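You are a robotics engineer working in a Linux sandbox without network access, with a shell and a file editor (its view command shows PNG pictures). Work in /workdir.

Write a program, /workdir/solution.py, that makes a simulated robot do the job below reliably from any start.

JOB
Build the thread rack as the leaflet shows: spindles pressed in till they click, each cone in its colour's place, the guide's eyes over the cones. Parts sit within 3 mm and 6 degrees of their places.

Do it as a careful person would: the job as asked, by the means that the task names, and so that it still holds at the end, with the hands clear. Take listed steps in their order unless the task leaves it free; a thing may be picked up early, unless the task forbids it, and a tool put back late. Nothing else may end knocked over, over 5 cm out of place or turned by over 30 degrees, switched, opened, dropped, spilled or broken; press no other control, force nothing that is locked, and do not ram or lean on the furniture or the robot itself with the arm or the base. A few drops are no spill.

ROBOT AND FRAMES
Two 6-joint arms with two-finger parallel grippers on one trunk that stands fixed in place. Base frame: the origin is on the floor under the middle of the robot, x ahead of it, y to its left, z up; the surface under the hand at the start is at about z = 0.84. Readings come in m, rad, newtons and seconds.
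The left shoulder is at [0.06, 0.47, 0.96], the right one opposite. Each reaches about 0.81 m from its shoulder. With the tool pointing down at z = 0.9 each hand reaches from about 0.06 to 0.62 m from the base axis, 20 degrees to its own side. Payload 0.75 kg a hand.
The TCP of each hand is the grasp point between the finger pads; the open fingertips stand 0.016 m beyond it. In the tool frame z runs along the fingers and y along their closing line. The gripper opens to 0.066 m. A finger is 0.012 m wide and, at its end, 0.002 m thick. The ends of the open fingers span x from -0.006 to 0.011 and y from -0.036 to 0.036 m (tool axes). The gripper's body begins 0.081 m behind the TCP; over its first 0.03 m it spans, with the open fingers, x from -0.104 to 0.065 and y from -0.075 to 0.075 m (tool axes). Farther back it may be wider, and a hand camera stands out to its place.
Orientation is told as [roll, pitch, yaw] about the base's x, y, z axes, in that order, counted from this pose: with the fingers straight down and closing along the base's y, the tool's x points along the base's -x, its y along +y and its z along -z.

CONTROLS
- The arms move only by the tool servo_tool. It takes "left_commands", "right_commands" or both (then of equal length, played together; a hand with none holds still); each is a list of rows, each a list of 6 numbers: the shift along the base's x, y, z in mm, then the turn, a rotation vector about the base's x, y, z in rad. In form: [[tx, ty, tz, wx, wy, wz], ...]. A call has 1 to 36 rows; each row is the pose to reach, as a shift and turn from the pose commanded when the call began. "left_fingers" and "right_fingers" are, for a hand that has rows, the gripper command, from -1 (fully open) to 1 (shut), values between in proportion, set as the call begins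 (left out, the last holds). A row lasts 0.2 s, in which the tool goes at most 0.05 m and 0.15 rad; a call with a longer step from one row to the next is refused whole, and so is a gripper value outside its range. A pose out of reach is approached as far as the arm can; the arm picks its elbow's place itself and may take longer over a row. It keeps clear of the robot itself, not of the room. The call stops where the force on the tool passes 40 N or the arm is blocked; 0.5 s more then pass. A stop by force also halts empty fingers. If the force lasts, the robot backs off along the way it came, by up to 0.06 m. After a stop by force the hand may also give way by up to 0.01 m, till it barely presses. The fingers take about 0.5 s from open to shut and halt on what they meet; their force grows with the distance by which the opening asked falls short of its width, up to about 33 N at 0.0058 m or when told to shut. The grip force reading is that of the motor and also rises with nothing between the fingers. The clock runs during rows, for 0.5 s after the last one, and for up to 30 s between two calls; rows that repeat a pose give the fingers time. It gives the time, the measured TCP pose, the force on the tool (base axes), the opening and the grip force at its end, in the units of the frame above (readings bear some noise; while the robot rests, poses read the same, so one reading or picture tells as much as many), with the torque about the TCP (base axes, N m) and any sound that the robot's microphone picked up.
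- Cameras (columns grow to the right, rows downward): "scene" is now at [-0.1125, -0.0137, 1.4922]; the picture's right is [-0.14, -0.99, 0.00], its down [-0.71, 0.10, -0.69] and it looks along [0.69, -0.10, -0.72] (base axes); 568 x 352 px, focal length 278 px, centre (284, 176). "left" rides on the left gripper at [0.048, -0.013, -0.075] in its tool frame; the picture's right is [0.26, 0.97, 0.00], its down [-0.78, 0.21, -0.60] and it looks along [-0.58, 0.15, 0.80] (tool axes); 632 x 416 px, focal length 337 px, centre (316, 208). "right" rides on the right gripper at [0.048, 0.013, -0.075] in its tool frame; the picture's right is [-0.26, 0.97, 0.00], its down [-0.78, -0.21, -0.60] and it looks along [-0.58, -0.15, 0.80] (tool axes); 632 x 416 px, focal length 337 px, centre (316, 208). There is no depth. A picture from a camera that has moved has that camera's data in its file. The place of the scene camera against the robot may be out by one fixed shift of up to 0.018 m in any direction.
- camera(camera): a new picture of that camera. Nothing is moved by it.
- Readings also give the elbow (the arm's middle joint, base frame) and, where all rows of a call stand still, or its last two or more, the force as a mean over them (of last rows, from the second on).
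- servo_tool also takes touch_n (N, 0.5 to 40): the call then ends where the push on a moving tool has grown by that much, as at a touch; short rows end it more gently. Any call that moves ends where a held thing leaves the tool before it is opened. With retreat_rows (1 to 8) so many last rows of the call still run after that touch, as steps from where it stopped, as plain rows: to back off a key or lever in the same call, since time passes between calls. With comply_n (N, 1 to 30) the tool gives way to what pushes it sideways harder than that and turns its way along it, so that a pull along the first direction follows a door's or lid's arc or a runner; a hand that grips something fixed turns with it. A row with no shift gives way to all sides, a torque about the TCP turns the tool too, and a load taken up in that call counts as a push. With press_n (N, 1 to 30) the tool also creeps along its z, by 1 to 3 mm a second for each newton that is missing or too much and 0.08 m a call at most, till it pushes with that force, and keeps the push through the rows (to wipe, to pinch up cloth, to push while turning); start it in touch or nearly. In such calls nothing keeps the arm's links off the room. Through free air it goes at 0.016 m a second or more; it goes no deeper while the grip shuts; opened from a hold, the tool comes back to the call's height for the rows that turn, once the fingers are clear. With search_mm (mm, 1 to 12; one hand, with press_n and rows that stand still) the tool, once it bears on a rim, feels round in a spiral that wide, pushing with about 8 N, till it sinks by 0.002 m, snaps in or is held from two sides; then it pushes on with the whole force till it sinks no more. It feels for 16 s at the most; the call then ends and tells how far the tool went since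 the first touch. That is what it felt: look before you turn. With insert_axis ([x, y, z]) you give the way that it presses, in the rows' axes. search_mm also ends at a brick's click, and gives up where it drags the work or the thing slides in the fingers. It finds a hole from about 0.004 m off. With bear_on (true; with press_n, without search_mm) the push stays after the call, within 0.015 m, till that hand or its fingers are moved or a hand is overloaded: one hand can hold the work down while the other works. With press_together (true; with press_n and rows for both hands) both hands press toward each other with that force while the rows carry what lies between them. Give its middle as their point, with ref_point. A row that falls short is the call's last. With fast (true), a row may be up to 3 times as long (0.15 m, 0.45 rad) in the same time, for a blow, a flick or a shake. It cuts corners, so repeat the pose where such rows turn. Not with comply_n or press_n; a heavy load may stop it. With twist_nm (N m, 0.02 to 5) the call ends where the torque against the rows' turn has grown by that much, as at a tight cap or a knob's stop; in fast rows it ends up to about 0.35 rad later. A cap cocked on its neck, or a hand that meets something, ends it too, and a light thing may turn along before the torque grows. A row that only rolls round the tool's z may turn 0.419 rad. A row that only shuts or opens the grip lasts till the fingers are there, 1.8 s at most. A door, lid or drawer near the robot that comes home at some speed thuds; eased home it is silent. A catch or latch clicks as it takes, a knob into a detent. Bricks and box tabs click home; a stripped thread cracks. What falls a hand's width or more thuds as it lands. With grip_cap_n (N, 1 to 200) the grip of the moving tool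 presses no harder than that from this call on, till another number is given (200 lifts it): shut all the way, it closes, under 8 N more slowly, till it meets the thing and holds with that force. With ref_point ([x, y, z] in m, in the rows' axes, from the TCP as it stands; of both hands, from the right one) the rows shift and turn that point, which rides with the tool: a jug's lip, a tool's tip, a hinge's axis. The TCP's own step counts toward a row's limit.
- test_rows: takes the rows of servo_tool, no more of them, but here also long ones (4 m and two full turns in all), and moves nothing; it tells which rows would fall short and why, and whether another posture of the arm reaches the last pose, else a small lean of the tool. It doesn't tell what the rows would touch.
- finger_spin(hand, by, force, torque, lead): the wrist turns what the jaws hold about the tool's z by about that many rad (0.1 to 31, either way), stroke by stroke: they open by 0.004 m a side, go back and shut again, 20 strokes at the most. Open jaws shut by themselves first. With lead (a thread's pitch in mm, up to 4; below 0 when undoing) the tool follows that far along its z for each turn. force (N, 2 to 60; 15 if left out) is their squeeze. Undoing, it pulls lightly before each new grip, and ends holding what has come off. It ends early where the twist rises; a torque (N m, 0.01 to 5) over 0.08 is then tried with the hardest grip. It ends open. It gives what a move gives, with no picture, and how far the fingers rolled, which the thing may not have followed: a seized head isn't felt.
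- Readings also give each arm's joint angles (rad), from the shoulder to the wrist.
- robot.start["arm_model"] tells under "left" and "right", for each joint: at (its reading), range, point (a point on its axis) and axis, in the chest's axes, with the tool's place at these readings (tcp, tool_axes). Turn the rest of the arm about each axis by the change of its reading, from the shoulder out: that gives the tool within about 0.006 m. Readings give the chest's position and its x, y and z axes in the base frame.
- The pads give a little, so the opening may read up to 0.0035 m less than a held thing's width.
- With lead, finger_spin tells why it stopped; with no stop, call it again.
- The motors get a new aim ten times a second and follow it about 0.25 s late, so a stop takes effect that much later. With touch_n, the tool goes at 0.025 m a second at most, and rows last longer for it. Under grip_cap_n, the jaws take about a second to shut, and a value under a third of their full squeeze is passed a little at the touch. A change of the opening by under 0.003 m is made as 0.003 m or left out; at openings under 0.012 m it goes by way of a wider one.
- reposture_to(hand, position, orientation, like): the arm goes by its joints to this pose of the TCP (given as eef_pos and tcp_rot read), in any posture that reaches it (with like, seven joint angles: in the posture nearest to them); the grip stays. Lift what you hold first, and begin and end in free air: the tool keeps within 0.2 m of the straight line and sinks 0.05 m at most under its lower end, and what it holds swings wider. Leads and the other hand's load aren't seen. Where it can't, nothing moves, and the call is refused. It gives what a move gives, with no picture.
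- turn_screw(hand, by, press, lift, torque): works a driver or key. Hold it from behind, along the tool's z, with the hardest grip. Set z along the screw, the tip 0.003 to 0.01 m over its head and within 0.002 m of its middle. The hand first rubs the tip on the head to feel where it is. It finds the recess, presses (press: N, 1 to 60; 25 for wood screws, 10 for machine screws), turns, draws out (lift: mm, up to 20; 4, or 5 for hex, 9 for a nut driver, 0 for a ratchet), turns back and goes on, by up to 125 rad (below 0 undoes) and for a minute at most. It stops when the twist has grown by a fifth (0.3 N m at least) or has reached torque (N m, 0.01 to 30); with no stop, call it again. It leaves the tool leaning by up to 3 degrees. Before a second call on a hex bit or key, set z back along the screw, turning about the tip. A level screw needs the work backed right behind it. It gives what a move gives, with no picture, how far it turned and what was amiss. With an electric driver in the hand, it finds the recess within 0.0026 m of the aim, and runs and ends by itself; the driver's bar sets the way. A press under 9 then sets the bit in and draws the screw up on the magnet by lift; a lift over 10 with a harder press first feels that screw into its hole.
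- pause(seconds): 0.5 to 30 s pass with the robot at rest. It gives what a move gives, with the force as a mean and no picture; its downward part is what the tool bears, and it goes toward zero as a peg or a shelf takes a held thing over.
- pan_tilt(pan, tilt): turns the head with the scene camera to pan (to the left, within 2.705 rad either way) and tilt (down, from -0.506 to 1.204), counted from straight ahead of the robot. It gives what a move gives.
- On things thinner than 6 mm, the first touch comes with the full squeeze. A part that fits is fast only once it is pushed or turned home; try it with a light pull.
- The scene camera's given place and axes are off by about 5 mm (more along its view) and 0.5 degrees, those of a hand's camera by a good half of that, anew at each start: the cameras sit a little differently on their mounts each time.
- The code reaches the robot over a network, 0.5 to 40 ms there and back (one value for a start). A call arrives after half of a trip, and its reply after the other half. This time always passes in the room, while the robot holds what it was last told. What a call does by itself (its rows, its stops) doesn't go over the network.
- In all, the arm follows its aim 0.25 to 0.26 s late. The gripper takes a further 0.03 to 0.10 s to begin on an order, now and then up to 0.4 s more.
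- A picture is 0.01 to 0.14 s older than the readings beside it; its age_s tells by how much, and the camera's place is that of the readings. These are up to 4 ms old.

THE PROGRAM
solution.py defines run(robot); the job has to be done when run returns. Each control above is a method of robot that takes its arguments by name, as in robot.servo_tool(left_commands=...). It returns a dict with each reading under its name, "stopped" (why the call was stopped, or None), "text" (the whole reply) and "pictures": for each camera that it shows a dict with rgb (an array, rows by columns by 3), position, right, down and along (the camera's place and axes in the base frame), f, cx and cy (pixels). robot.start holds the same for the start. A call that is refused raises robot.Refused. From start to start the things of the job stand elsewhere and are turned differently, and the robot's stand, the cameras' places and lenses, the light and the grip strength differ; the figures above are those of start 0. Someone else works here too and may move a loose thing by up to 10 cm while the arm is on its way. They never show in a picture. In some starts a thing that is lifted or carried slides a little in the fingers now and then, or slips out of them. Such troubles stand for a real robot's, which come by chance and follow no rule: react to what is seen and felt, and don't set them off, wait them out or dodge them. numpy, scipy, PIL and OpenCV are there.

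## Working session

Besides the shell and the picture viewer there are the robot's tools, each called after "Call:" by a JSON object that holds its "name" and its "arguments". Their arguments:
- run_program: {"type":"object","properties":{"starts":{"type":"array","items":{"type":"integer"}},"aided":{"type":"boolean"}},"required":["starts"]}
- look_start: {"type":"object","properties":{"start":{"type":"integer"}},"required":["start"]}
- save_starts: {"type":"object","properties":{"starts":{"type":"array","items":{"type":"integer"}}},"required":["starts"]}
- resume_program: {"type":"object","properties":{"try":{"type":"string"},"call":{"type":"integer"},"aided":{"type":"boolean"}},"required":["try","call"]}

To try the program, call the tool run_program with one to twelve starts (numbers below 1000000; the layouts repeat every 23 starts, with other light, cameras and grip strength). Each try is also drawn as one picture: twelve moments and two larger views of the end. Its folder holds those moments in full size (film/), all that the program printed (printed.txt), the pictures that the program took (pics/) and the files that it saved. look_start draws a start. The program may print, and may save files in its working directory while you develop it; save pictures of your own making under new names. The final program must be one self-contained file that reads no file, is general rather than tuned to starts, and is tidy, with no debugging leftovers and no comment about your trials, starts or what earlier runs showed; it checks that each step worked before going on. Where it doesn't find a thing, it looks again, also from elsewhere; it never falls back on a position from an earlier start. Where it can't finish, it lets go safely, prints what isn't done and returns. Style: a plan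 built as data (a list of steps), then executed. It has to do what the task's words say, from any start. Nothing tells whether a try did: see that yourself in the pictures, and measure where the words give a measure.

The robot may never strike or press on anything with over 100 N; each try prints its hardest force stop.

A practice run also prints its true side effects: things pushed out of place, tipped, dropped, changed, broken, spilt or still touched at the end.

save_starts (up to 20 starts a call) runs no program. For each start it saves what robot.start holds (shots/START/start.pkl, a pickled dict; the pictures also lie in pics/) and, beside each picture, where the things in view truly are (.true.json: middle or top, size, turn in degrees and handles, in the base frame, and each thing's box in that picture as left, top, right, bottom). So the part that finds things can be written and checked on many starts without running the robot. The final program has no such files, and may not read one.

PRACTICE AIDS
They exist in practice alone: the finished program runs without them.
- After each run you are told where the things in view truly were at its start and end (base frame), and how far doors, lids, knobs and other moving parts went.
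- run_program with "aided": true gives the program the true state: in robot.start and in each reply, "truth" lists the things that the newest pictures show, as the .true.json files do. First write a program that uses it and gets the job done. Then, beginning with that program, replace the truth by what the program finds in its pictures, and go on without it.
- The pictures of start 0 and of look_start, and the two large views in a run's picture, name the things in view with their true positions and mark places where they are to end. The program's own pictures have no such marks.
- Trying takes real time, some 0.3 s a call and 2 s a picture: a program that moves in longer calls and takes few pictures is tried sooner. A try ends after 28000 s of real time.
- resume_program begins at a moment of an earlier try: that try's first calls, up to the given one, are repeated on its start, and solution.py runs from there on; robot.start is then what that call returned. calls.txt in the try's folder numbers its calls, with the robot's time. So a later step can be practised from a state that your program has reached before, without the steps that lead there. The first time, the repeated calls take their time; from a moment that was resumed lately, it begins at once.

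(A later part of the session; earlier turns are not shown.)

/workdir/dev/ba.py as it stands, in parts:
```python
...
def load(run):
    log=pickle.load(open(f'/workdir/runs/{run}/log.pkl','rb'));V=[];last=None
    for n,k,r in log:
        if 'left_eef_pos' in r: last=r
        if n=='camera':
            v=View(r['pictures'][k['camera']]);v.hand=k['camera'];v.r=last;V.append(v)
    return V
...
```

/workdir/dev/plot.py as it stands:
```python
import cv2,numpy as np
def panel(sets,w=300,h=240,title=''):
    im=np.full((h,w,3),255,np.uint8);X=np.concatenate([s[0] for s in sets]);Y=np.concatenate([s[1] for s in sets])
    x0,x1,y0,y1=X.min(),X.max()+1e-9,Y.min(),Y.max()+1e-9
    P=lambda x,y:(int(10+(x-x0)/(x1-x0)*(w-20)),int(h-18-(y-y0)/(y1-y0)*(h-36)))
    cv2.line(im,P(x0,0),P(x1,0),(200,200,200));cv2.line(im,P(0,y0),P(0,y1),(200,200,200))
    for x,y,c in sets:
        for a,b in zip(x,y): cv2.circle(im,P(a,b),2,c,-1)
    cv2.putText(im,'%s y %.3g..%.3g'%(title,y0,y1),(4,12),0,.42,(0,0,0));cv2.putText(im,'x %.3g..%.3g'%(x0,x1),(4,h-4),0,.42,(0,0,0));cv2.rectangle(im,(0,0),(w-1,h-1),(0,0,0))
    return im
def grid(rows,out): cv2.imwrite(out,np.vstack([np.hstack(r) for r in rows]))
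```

View /workdir/v/a.png

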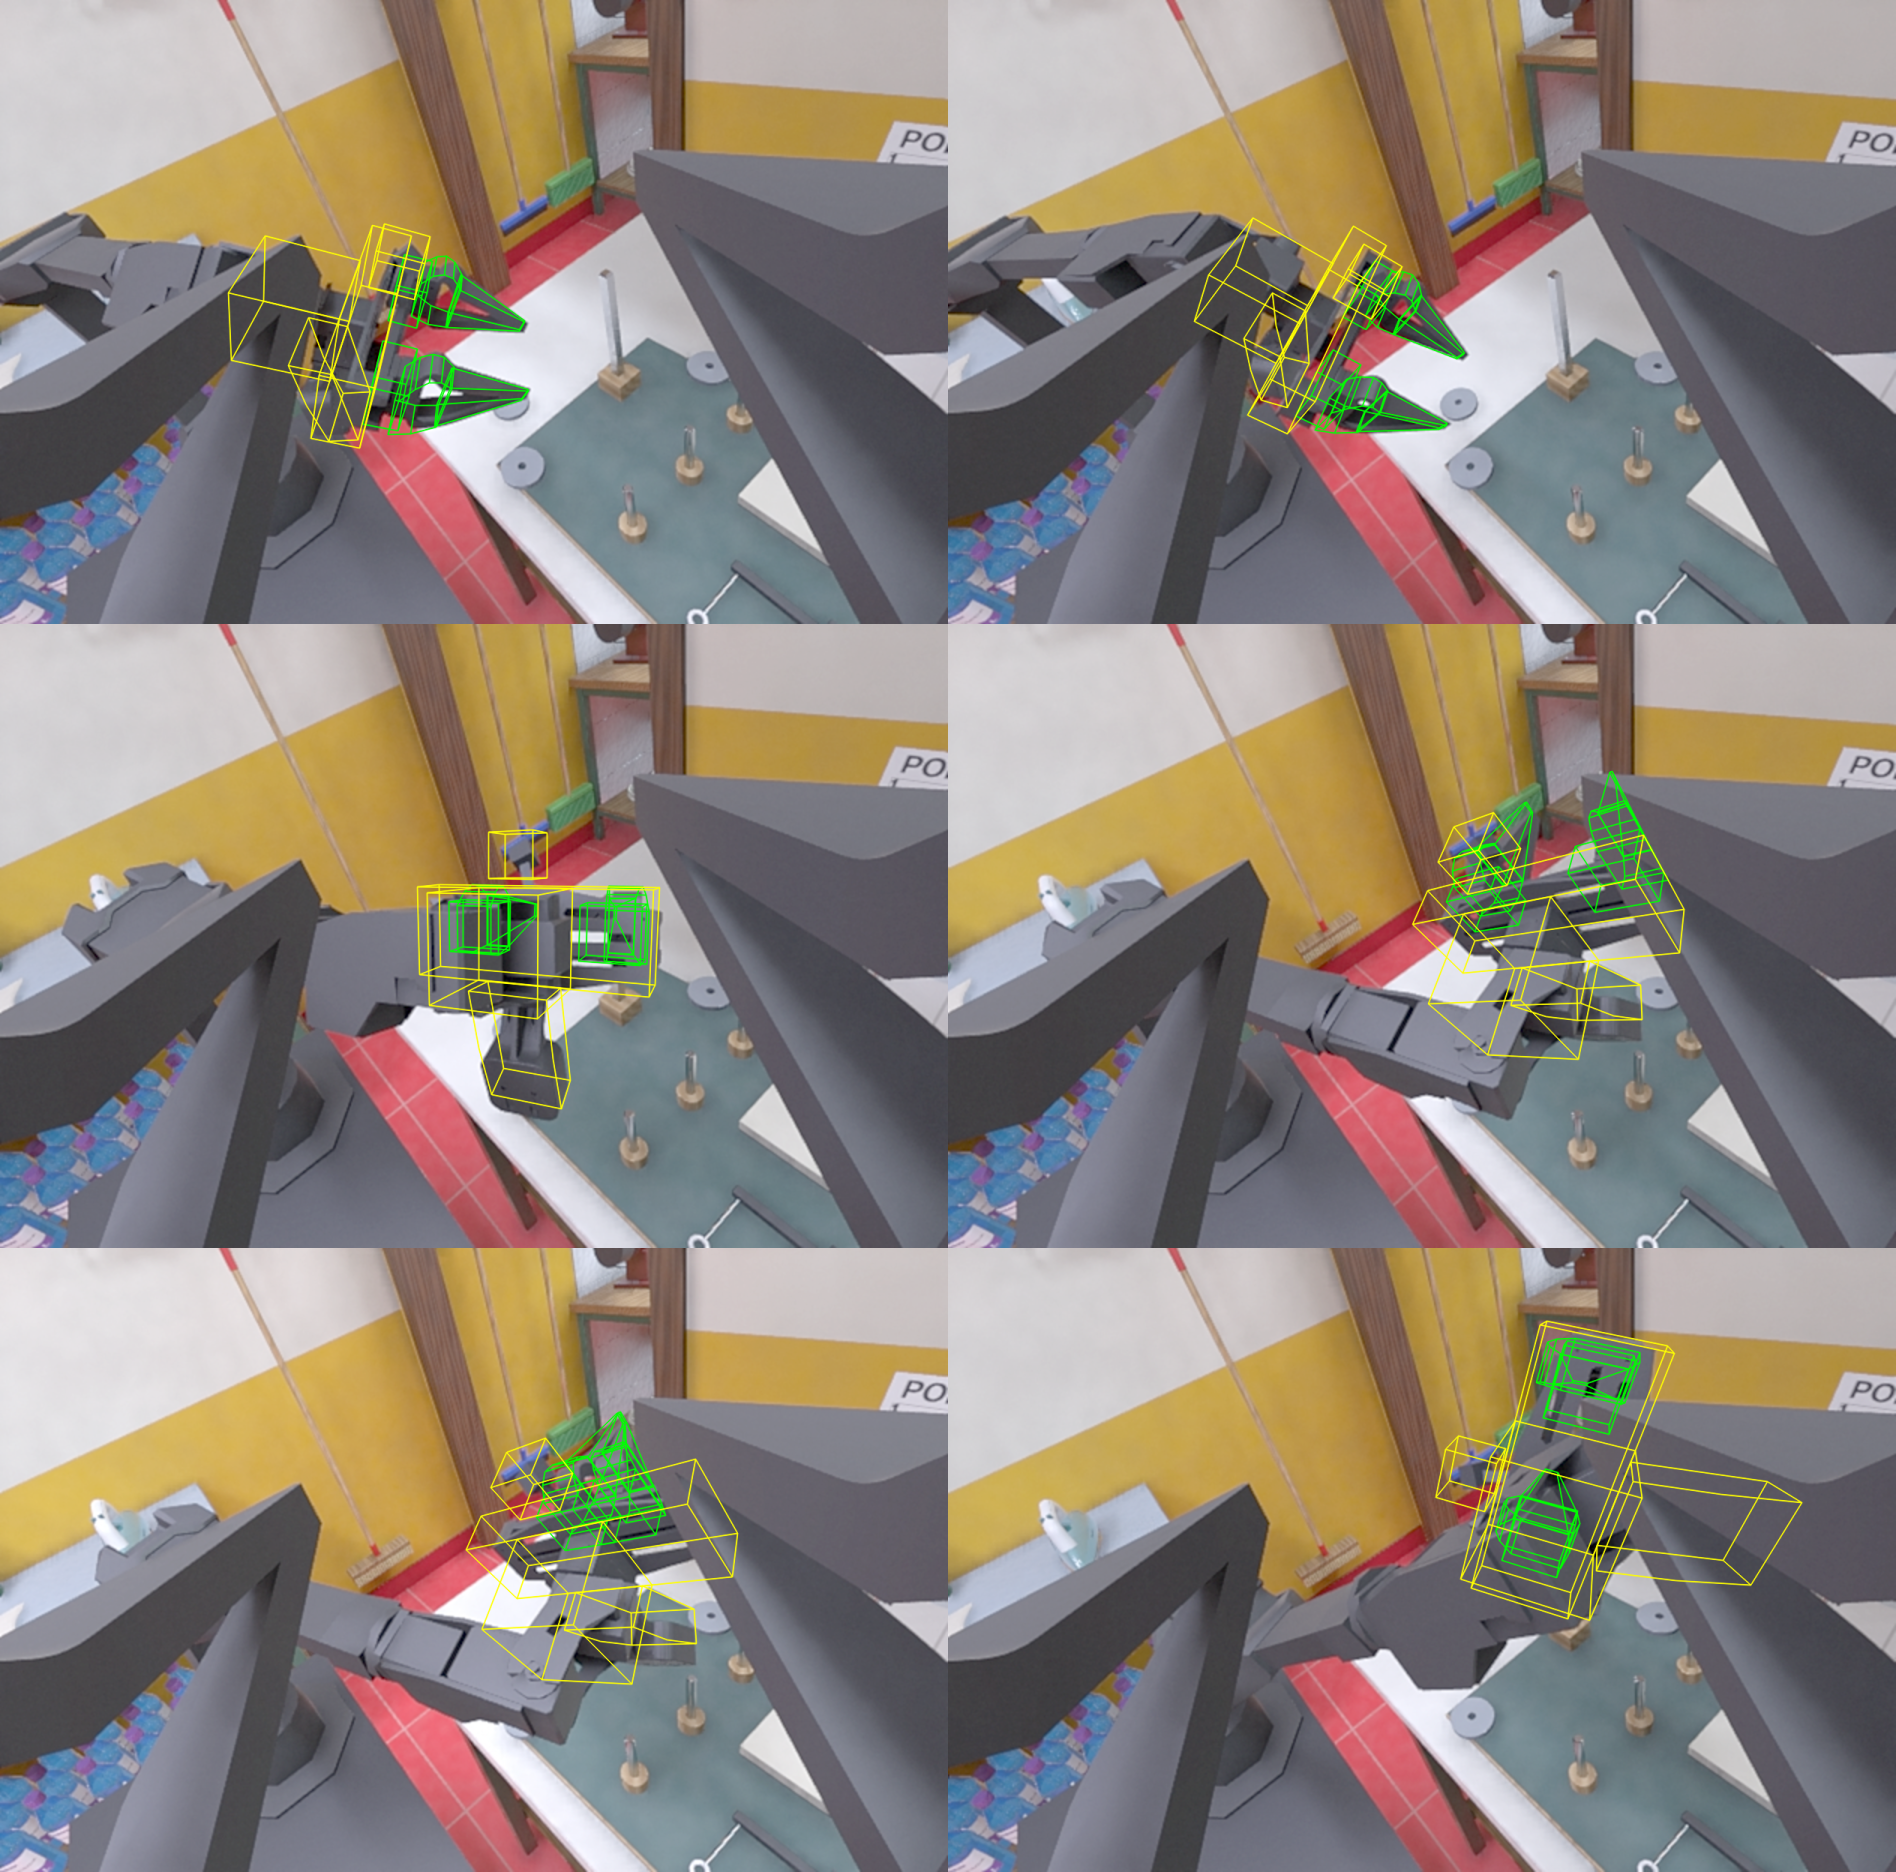

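View /workdir/v/b.png

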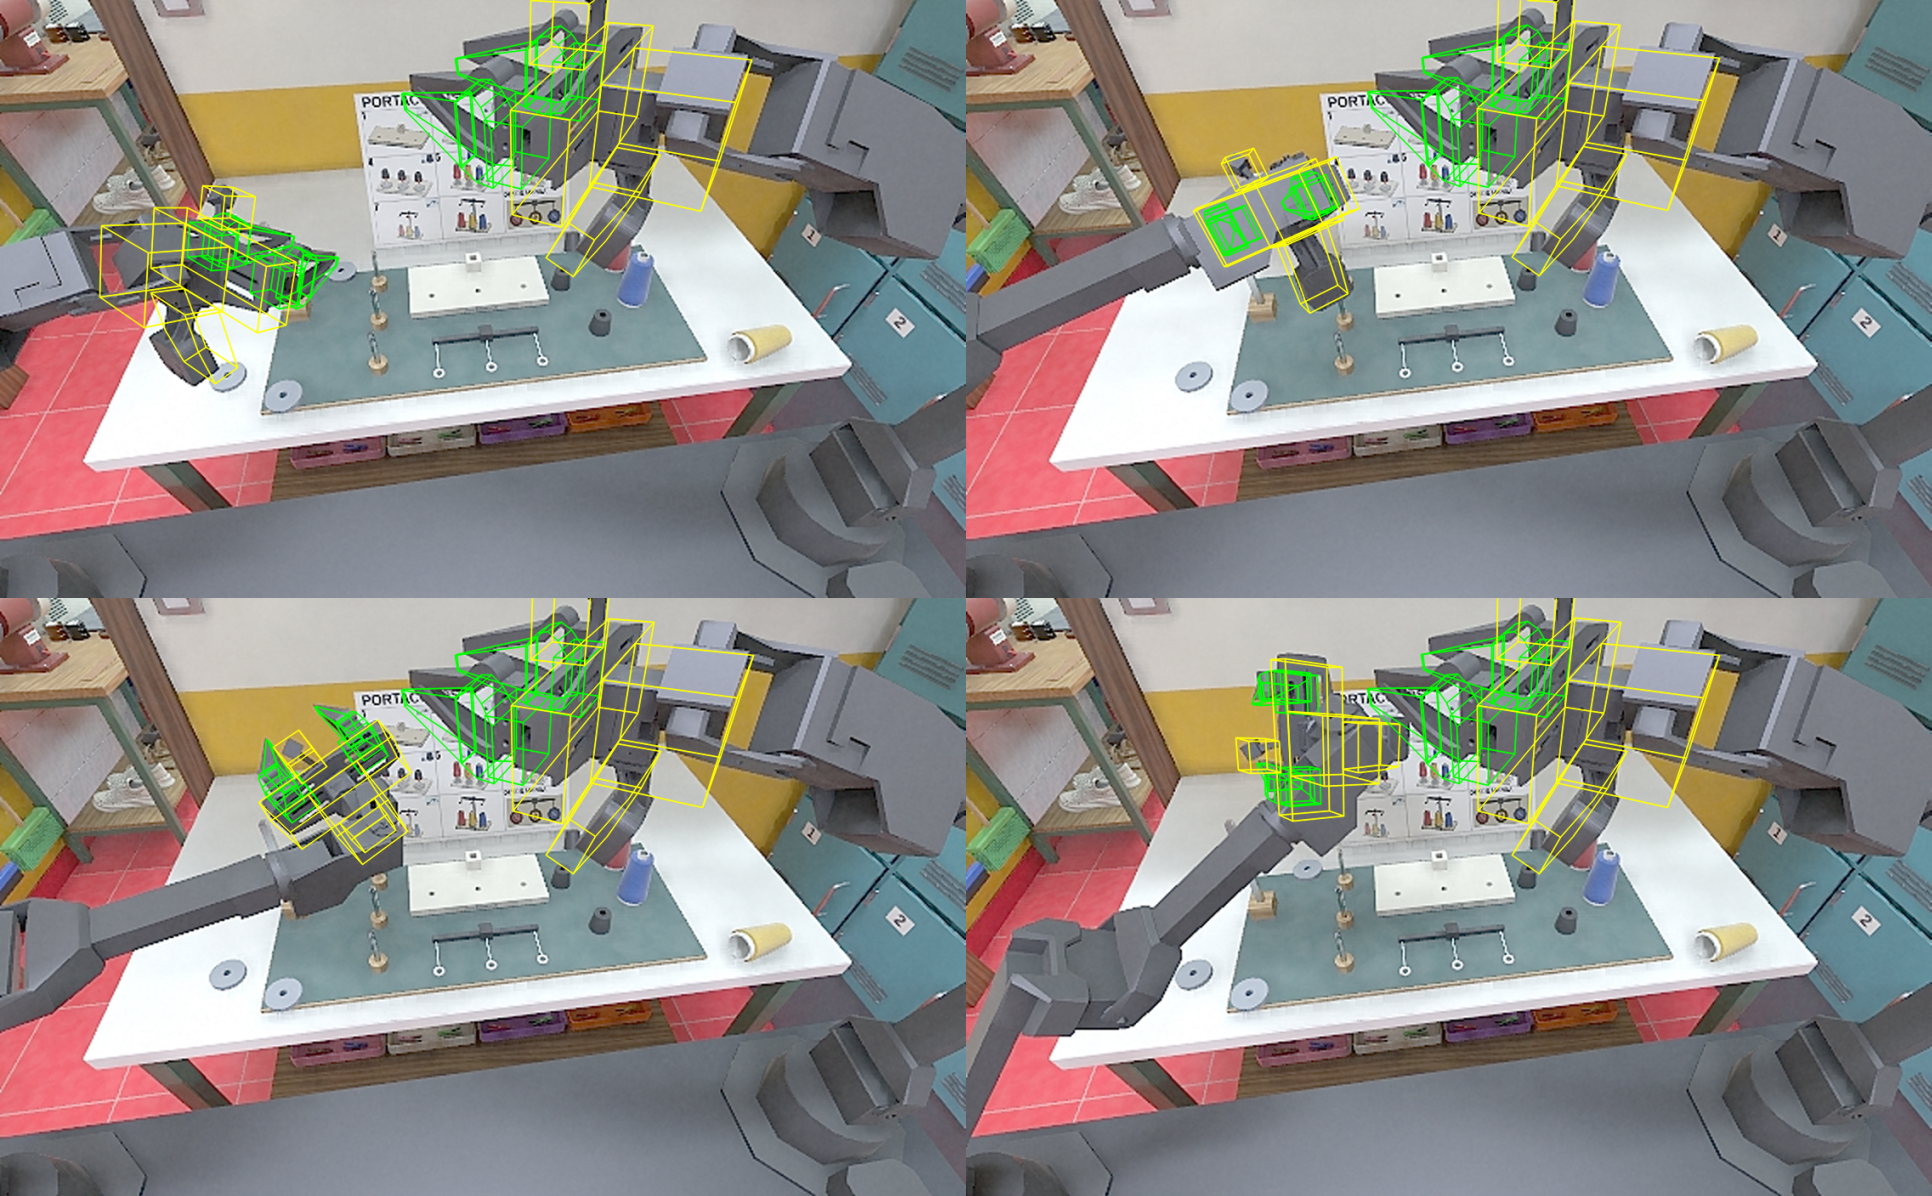

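```bash
cd /workdir; cut -c1-170 runs/006_start0/printed.txt | head -42; cat dev/kp.py; python3 - <<'EOF'
import pickle,numpy as np
for s in range(23):
    st=pickle.load(open(f'shots/{s}/start.pkl','rb'))
    print(s,st['chest position'],st['left_eef_pos'],st['right_eef_pos'],st['left_joint angles'][5],st['right_joint angles'][5],st['head pan, tilt'],round(st['pictures']['scene']['f']))
EOF
```

```text
arr t5.2 dp [ -3.2  -7.7 -10. ] dw [-1.06  1.42 -0.73] dq [-5. -1. 25.  2.  6.  3.] F [-4.0, -4.7, -0.9] w 0.066 0.0
pause t6.2 dp [ -2.9  -6.7 -10.4] dw [-0.98  1.33 -0.58] dq [-5.  2. 22.  2.  4.  3.] F [-4.2, -6.4, -0.4] w 0.066 0.0
pause t7.2 dp [ -2.8  -6.5 -10.3] dw [-0.98  1.33 -0.58] dq [-5.  2. 22.  2.  4.  3.] F [-5.4, -5.5, -0.8] w 0.066 0.1
pause t8.7 dp [ -2.7  -6.2 -10.2] dw [-0.98  1.33 -0.58] dq [-5.  2. 20.  2.  4.  3.] F [-4.5, -5.4, -1.1] w 0.066 0.1
pause t11.2 dp [-2.6 -5.9 -9.8] dw [-0.94  1.23 -0.52] dq [-5.  4. 20.  2.  4.  3.] F [-5.2, -5.5, -1.2] w 0.066 0.1
pause t15.7 dp [-2.5 -5.5 -9.6] dw [-0.94  1.23 -0.52] dq [-3.  4. 17.  2.  6.  3.] F [-6.1, -6.4, -0.8] w 0.066 0.0
pause t24.2 dp [-2.2 -4.4 -9.5] dw [-0.92  1.17 -0.47] dq [-3.  6. 13.  2.  6.  2.] F [-2.0, -3.3, 0.0] w 0.066 0.0
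hold t24.9 dp [-2.2 -4.4 -9.5] dw [-0.92  1.17 -0.47] dq [-3.  6. 13.  2.  6.  2.] F [-3.0, -2.9, 0.5] w 0.066 0.0
hold t25.6 dp [-2.2 -4.3 -9.6] dw [-0.92  1.17 -0.47] dq [-3.  6. 13.  2.  6.  2.] F [-2.5, -2.9, 0.1] w 0.066 0.1
hold t26.3 dp [-2.2 -4.3 -9.6] dw [-0.92  1.17 -0.47] dq [-3.  6. 13.  2.  6.  2.] F [-2.5, -2.5, 0.4] w 0.066 0.1
hold t27.0 dp [-2.2 -4.2 -9.6] dw [-0.92  1.17 -0.47] dq [-3.  6. 13.  2.  6.  2.] F [-1.7, -3.0, 0.2] w 0.066 0.1
stair1 t27.7 dp [ 0.1 -4.6 -6. ] dw [-0.47  0.47 -0.25] dq [-7.  2. 13.  0. -5. -2.] F [1.0, 0.3, 2.0] w 0.066 0.0
stair1 t28.4 dp [-0.3 -3.3 -5.4] dw [-0.39  0.31 -0.3 ] dq [-4.  3. 14. -4. -7.  4.] F [0.2, -0.1, 2.9] w 0.066 0.0
stair1 t29.2 dp [ 0.  -3.6 -7.9] dw [-0.87  0.42 -0.28] dq [-3. 10. 10. -8. -2.  5.] F [-1.8, -2.5, 1.1] w 0.066 0.1
stair1 t29.9 dp [ 1.3 -4.2 -8.3] dw [-1.01  0.48 -0.24] dq [-5. 13.  6. -7.  1.  1.] F [-2.8, -3.6, 1.0] w 0.066 0.0
stair1 t30.6 dp [ 1.4 -2.7 -7.1] dw [-0.68  0.29 -0.16] dq [-4. 10.  5. -7. -5.  2.] F [1.5, 1.2, 2.4] w 0.066 0.1
stair1 t31.3 dp [ 0.7 -2.2 -7.1] dw [-0.58  0.57 -0.17] dq [-5. 12.  1.  1.  0. -2.] F [-0.5, -1.9, 0.1] w 0.066 0.1
stair1 t32.0 dp [ 1.5 -2.7 -6.7] dw [-0.58  0.32 -0.18] dq [-5. 11.  3. -3. -4. -0.] F [1.2, -0.5, 2.4] w 0.066 0.1
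stair1 t32.7 dp [ 1.1 -3.4 -7.4] dw [-0.67  0.34 -0.19] dq [-6. 11.  7. -5. -7.  1.] F [-0.3, -1.3, 1.4] w 0.066 0.2
stair-1 t33.4 dp [ -2.2  -3.1 -12.7] dw [-1.04  1.25 -0.29] dq [-2. 16. 11.  2.  1.  3.] F [-1.3, -1.6, 0.9] w 0.066 0.0
stair-1 t34.1 dp [ -5.1  -1.7 -16.5] dw [-1.19  1.62 -0.17] dq [ 2. 20. 15.  4.  0.  5.] F [-1.1, -1.1, -1.0] w 0.066 0.1
stair-1 t34.9 dp [ -5.9  -1.4 -19.7] dw [-1.64  1.64  0.13] dq [ 6. 24. 19. -2. -2.  6.] F [0.0, 0.8, -0.9] w 0.066 0.1
stair-1 t35.6 dp [ -5.9  -1.6 -21.9] dw [-1.74  1.91  0.02] dq [ 5. 28. 16.  0.  2.  6.] F [-1.2, -1.5, -2.5] w 0.066 0.1
stair-1 t36.4 dp [ -5.8  -1.5 -24.5] dw [-1.84  2.07 -0.11] dq [ 6. 31. 19.  1. -1.  9.] F [1.6, 3.0, -1.8] w 0.066 0.0
stair-1 t37.1 dp [ -4.9  -1.4 -25.8] dw [-1.89  2.12 -0.24] dq [ 4. 35. 16. -2.  0. 11.] F [0.0, -0.1, -3.7] w 0.066 0.1
stair-1 t37.8 dp [ -4.4  -0.5 -25.7] dw [-1.89  2.19  0.  ] dq [ 5. 37. 13.  2.  0.  5.] F [2.0, 2.8, -2.3] w 0.066 0.0
stair-1 t38.5 dp [ -4.2  -1.6 -27.6] dw [-2.1   2.3  -0.22] dq [ 2. 37. 15.  2.  1.  5.] F [0.5, 1.6, -4.1] w 0.066 0.0
dith8 t41.7 dp [ -1.4  -2.6 -18.2] dw [-1.44  1.45 -0.21] dq [-2. 25. 12. -1. -1.  2.] F [3.3, 4.4, -0.5] w 0.066 0.0
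dith8 t45.0 dp [ -2.   -3.3 -16.5] dw [-1.38  1.29 -0.21] dq [-2. 20. 15. -5. -1.  5.] F [1.3, -1.3, -1.3] w 0.066 0.1
dith8 t48.4 dp [ -1.6  -3.1 -15.9] dw [-1.53  1.42 -0.1 ] dq [-2. 22. 10.  0.  4. -4.] F [-0.4, -0.2, 0.3] w 0.066 0.0
dith8 t51.4 dp [ -2.7  -3.2 -15.9] dw [-1.31  1.51 -0.23] dq [-2. 18. 15.  2.  3.  2.] F [-3.3, -2.7, -2.2] w 0.066 0.1
REFUSED servo_tool row 1 steps farther than a row can; nothing moved
dith16 t52.3 dp [-1.  -0.5 -6.8] dw [-0.28  0.52  0.28] dq [-2. 10.  6.  2. -8. -4.] F [-0.6, 0.1, 2.3] w 0.066 0.0
REFUSED servo_tool row 1 steps farther than a row can; nothing moved
dith16 t53.6 dp [  1.9  -2.3 -27.7] dw [-2.29  2.07 -0.38] dq [-5. 42.  6.  1.  4. -2.] F [-0.1, -0.7, -3.1] w 0.066 0.1
REFUSED servo_tool row 1 steps farther than a row can; nothing moved
dith16 t54.5 dp [ -1.3   1.4 -25.9] dw [-1.6   2.5  -0.31] dq [ 2. 41.  3.  7.  8.  5.] F [3.4, 3.0, -1.5] w 0.066 0.0
dith16 t59.4 dp [ -1.4  -2.9 -16. ] dw [-1.4   1.47 -0.17] dq [-2. 22.  6.  2.  4. -2.] F [-0.4, -0.3, -0.7] w 0.066 0.0
dith8 t62.6 dp [ -1.8  -3.2 -23.2] dw [-2.23  2.25 -0.31] dq [-2. 36.  3.  4. 15. -2.] F [0.0, 0.3, -3.5] w 0.066 0.1
dith8 t65.6 dp [ -2.7   0.5 -18.7] dw [-1.32  1.93 -0.41] dq [ 4. 32. -2.  7. 11.  5.] F [6.0, 6.6, -0.3] w 0.066 0.1
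REFUSED servo_tool row 1 steps farther than a row can; nothing moved
dith8 t66.5 dp [-2.7 -0.3 -5.1] dw [-0.11  0.68 -0.38] dq [ 2.  4.  6.  4. -1.  8.] F [0.6, -0.7, 2.4] w 0.066 0.2
import kin0,pickle,numpy as np
exec(open('geo.py').read())
s=open('ke2.py').read();exec(s[s.index('def chain'):s.index("for h in('right'")])
np.set_printoptions(precision=2,suppress=True,linewidth=190)
def series(run,h):
    log=pickle.load(open(f'../runs/{run}/log.pkl','rb'));C=None;out=[];qp=None
    for n,k,r in log:
        if n=='reposture_to' and k['hand']==h: C=pose(k['position'],Rotation.from_euler('xyz',k['orientation']).as_matrix()@TOOL_DOWN)
        elif n=='servo_tool' and h+'_commands' in k and C is not None:
            d=np.array(k[h+'_commands'][-1]);C=moved(C,d[:3]*.001,d[3:])
            if r['stopped']: C=None
        else: continue
        if C is None: continue
        T=kin0.read_T(r,h);qr=kin0.read_q(r,h);q=kin0.ik(h,T,qr[4]<0);qc=kin0.ik(h,C,qr[4]<0)
        if qc is None or abs(qr[4])<.3 or np.abs(q-qc).max()>.1: continue
        _,J,tg=chain(h,q);tau=J.T@np.r_[r[h+'_force'],r[h+'_wrist_torque']]
        out.append(((q-qc)*kin0.SG[h],tau,tg,(q-qp)*kin0.SG[h] if qp is not None else q*0,(q-qr)));qp=q
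    return out

from plot import *
if __name__=='__main__':
  S={}
  for h,c in(('right',(0,0,255)),('left',(255,0,0))):
    D=sum([series(r,h) for r in('004_start0','005_start0','006_start0')],[])
    e,tau,tg,dq,qq=[np.array(x) for x in zip(*D)]
    print(h,qq.mean(0)*1e3,qq.std(0)*1e3)
    for j in range(6):
        A=np.c_[e[:,j],tg[:,j],np.ones(len(e))];x=np.linalg.lstsq(A,tau[:,j],rcond=None)[0];print(j,x,np.std(A@x-tau[:,j]).round(3))
        S.setdefault((0,j),[]).append((e[:,j]*1e3,tau[:,j],c));S.setdefault((1,j),[]).append((np.clip(dq[:,j]*1e3,-150,150),e[:,j]*1e3,c))
        for m,cc in((dq[:,j]>.015,(0,160,0)),(dq[:,j]<-.015,(200,0,200))): S.setdefault((2,j),[]).append((tg[m,j],e[m,j]*1e3,cc))
  grid([[panel(S[i,j],title=['tau/e','e/dq','e/tg'][i]+str(j)) for j in range(6)] for i in range(3)],'../v/a.png')
0 [-0.0, -0.0, 0.9601] [0.3425, 0.6986, 1.0774] [0.315, -0.1603, 1.0851] 1.663 1.719 [-0.143, 0.803] 278
1 [0.0001, -0.0001, 0.9601] [0.3033, 0.1831, 1.0846] [0.2637, -0.1195, 1.085] 1.693 1.724 [-0.012, 0.895] 269
2 [-0.0001, 0.0, 0.9599] [0.28, 0.0748, 1.0842] [0.312, -0.1664, 1.0845] 1.812 1.712 [-0.105, 0.956] 243
3 [-0.0002, -0.0001, 0.9601] [0.3211, 0.7225, 1.078] [0.3313, -0.7125, 1.0721] 1.665 1.644 [-0.089, 0.806] 220
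4 [-0.0003, 0.0, 0.96] [0.2927, 0.7491, 1.0753] [0.3556, -0.6814, 1.0747] 1.656 1.656 [0.01, 0.766] 254
5 [0.0001, 0.0, 0.9601] [0.2774, 0.0843, 1.0838] [0.3113, -0.168, 1.0854] 1.792 1.709 [0.047, 0.836] 282
6 [0.0001, 0.0, 0.9601] [0.2779, 0.0827, 1.0839] [0.2604, -0.1273, 1.1088] 1.791 1.801 [-0.271, 0.894] 280
7 [-0.0002, 0.0001, 0.96] [0.3043, 0.1821, 1.1111] [0.2682, -0.1082, 1.1048] 1.784 1.817 [-0.073, 0.719] 267
8 [-0.0002, 0.0001, 0.9599] [0.3148, 0.7291, 1.0732] [0.2763, -0.0845, 1.0841] 1.648 1.789 [-0.061, 0.911] 260
9 [0.0001, 0.0, 0.9599] [0.3375, 0.7051, 1.0754] [0.3045, -0.1803, 1.0851] 1.656 1.695 [-0.227, 0.89] 244
10 [0.0001, -0.0, 0.9599] [0.2682, 0.1097, 1.0842] [0.3141, -0.1619, 1.0847] 1.742 1.717 [-0.098, 0.948] 213
11 [0.0, -0.0001, 0.9598] [0.2664, 0.1156, 1.1064] [0.2764, -0.0833, 1.0841] 1.812 1.789 [-0.194, 0.756] 242
12 [0.0001, 0.0001, 0.9601] [0.2814, 0.0659, 1.0838] [0.3153, -0.2757, 1.1358] 1.836 1.829 [-0.223, 0.988] 269
13 [0.0, 0.0001, 0.96] [0.35, 0.69, 1.0723] [0.2651, -0.1162, 1.0847] 1.646 1.73 [-0.307, 0.658] 223
14 [-0.0, 0.0, 0.9601] [0.3221, 0.7224, 1.075] [0.2643, -0.1189, 1.0844] 1.655 1.724 [0.028, 0.859] 256
15 [0.0001, -0.0001, 0.96] [0.3453, 0.6954, 1.0746] [0.2608, -0.1259, 1.085] 1.653 1.716 [-0.023, 0.885] 243
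16 [-0.0001, 0.0002, 0.9601] [0.3323, 0.7113, 1.0761] [0.2649, -0.116, 1.0848] 1.66 1.73 [-0.19, 0.941] 276
17 [0.0001, -0.0001, 0.96] [0.3648, 0.6685, 1.0729] [0.3135, -0.1635, 1.0854] 1.648 1.714 [-0.337, 0.831] 246
18 [-0.0001, -0.0, 0.9599] [0.2707, 0.104, 1.124] [0.3026, -0.184, 1.0853] 1.906 1.689 [-0.035, 0.941] 277
19 [0.0001, 0.0, 0.9601] [0.282, 0.0675, 1.0838] [0.2981, -0.1912, 1.1187] 1.833 1.798 [-0.281, 0.798] 286
20 [0.0, 0.0, 0.9599] [0.3108, 0.7332, 1.0733] [0.2742, -0.0915, 1.084] 1.649 1.773 [-0.222, 0.88] 248
21 [0.0001, 0.0001, 0.96] [0.3468, 0.6938, 1.0746] [0.3135, -0.1632, 1.0846] 1.653 1.716 [-0.326, 0.777] 230
22 [0.0001, 0.0001, 0.9601] [0.2787, 0.0801, 1.0836] [0.3092, -0.172, 1.0853] 1.799 1.705 [-0.408, 0.75] 225
```

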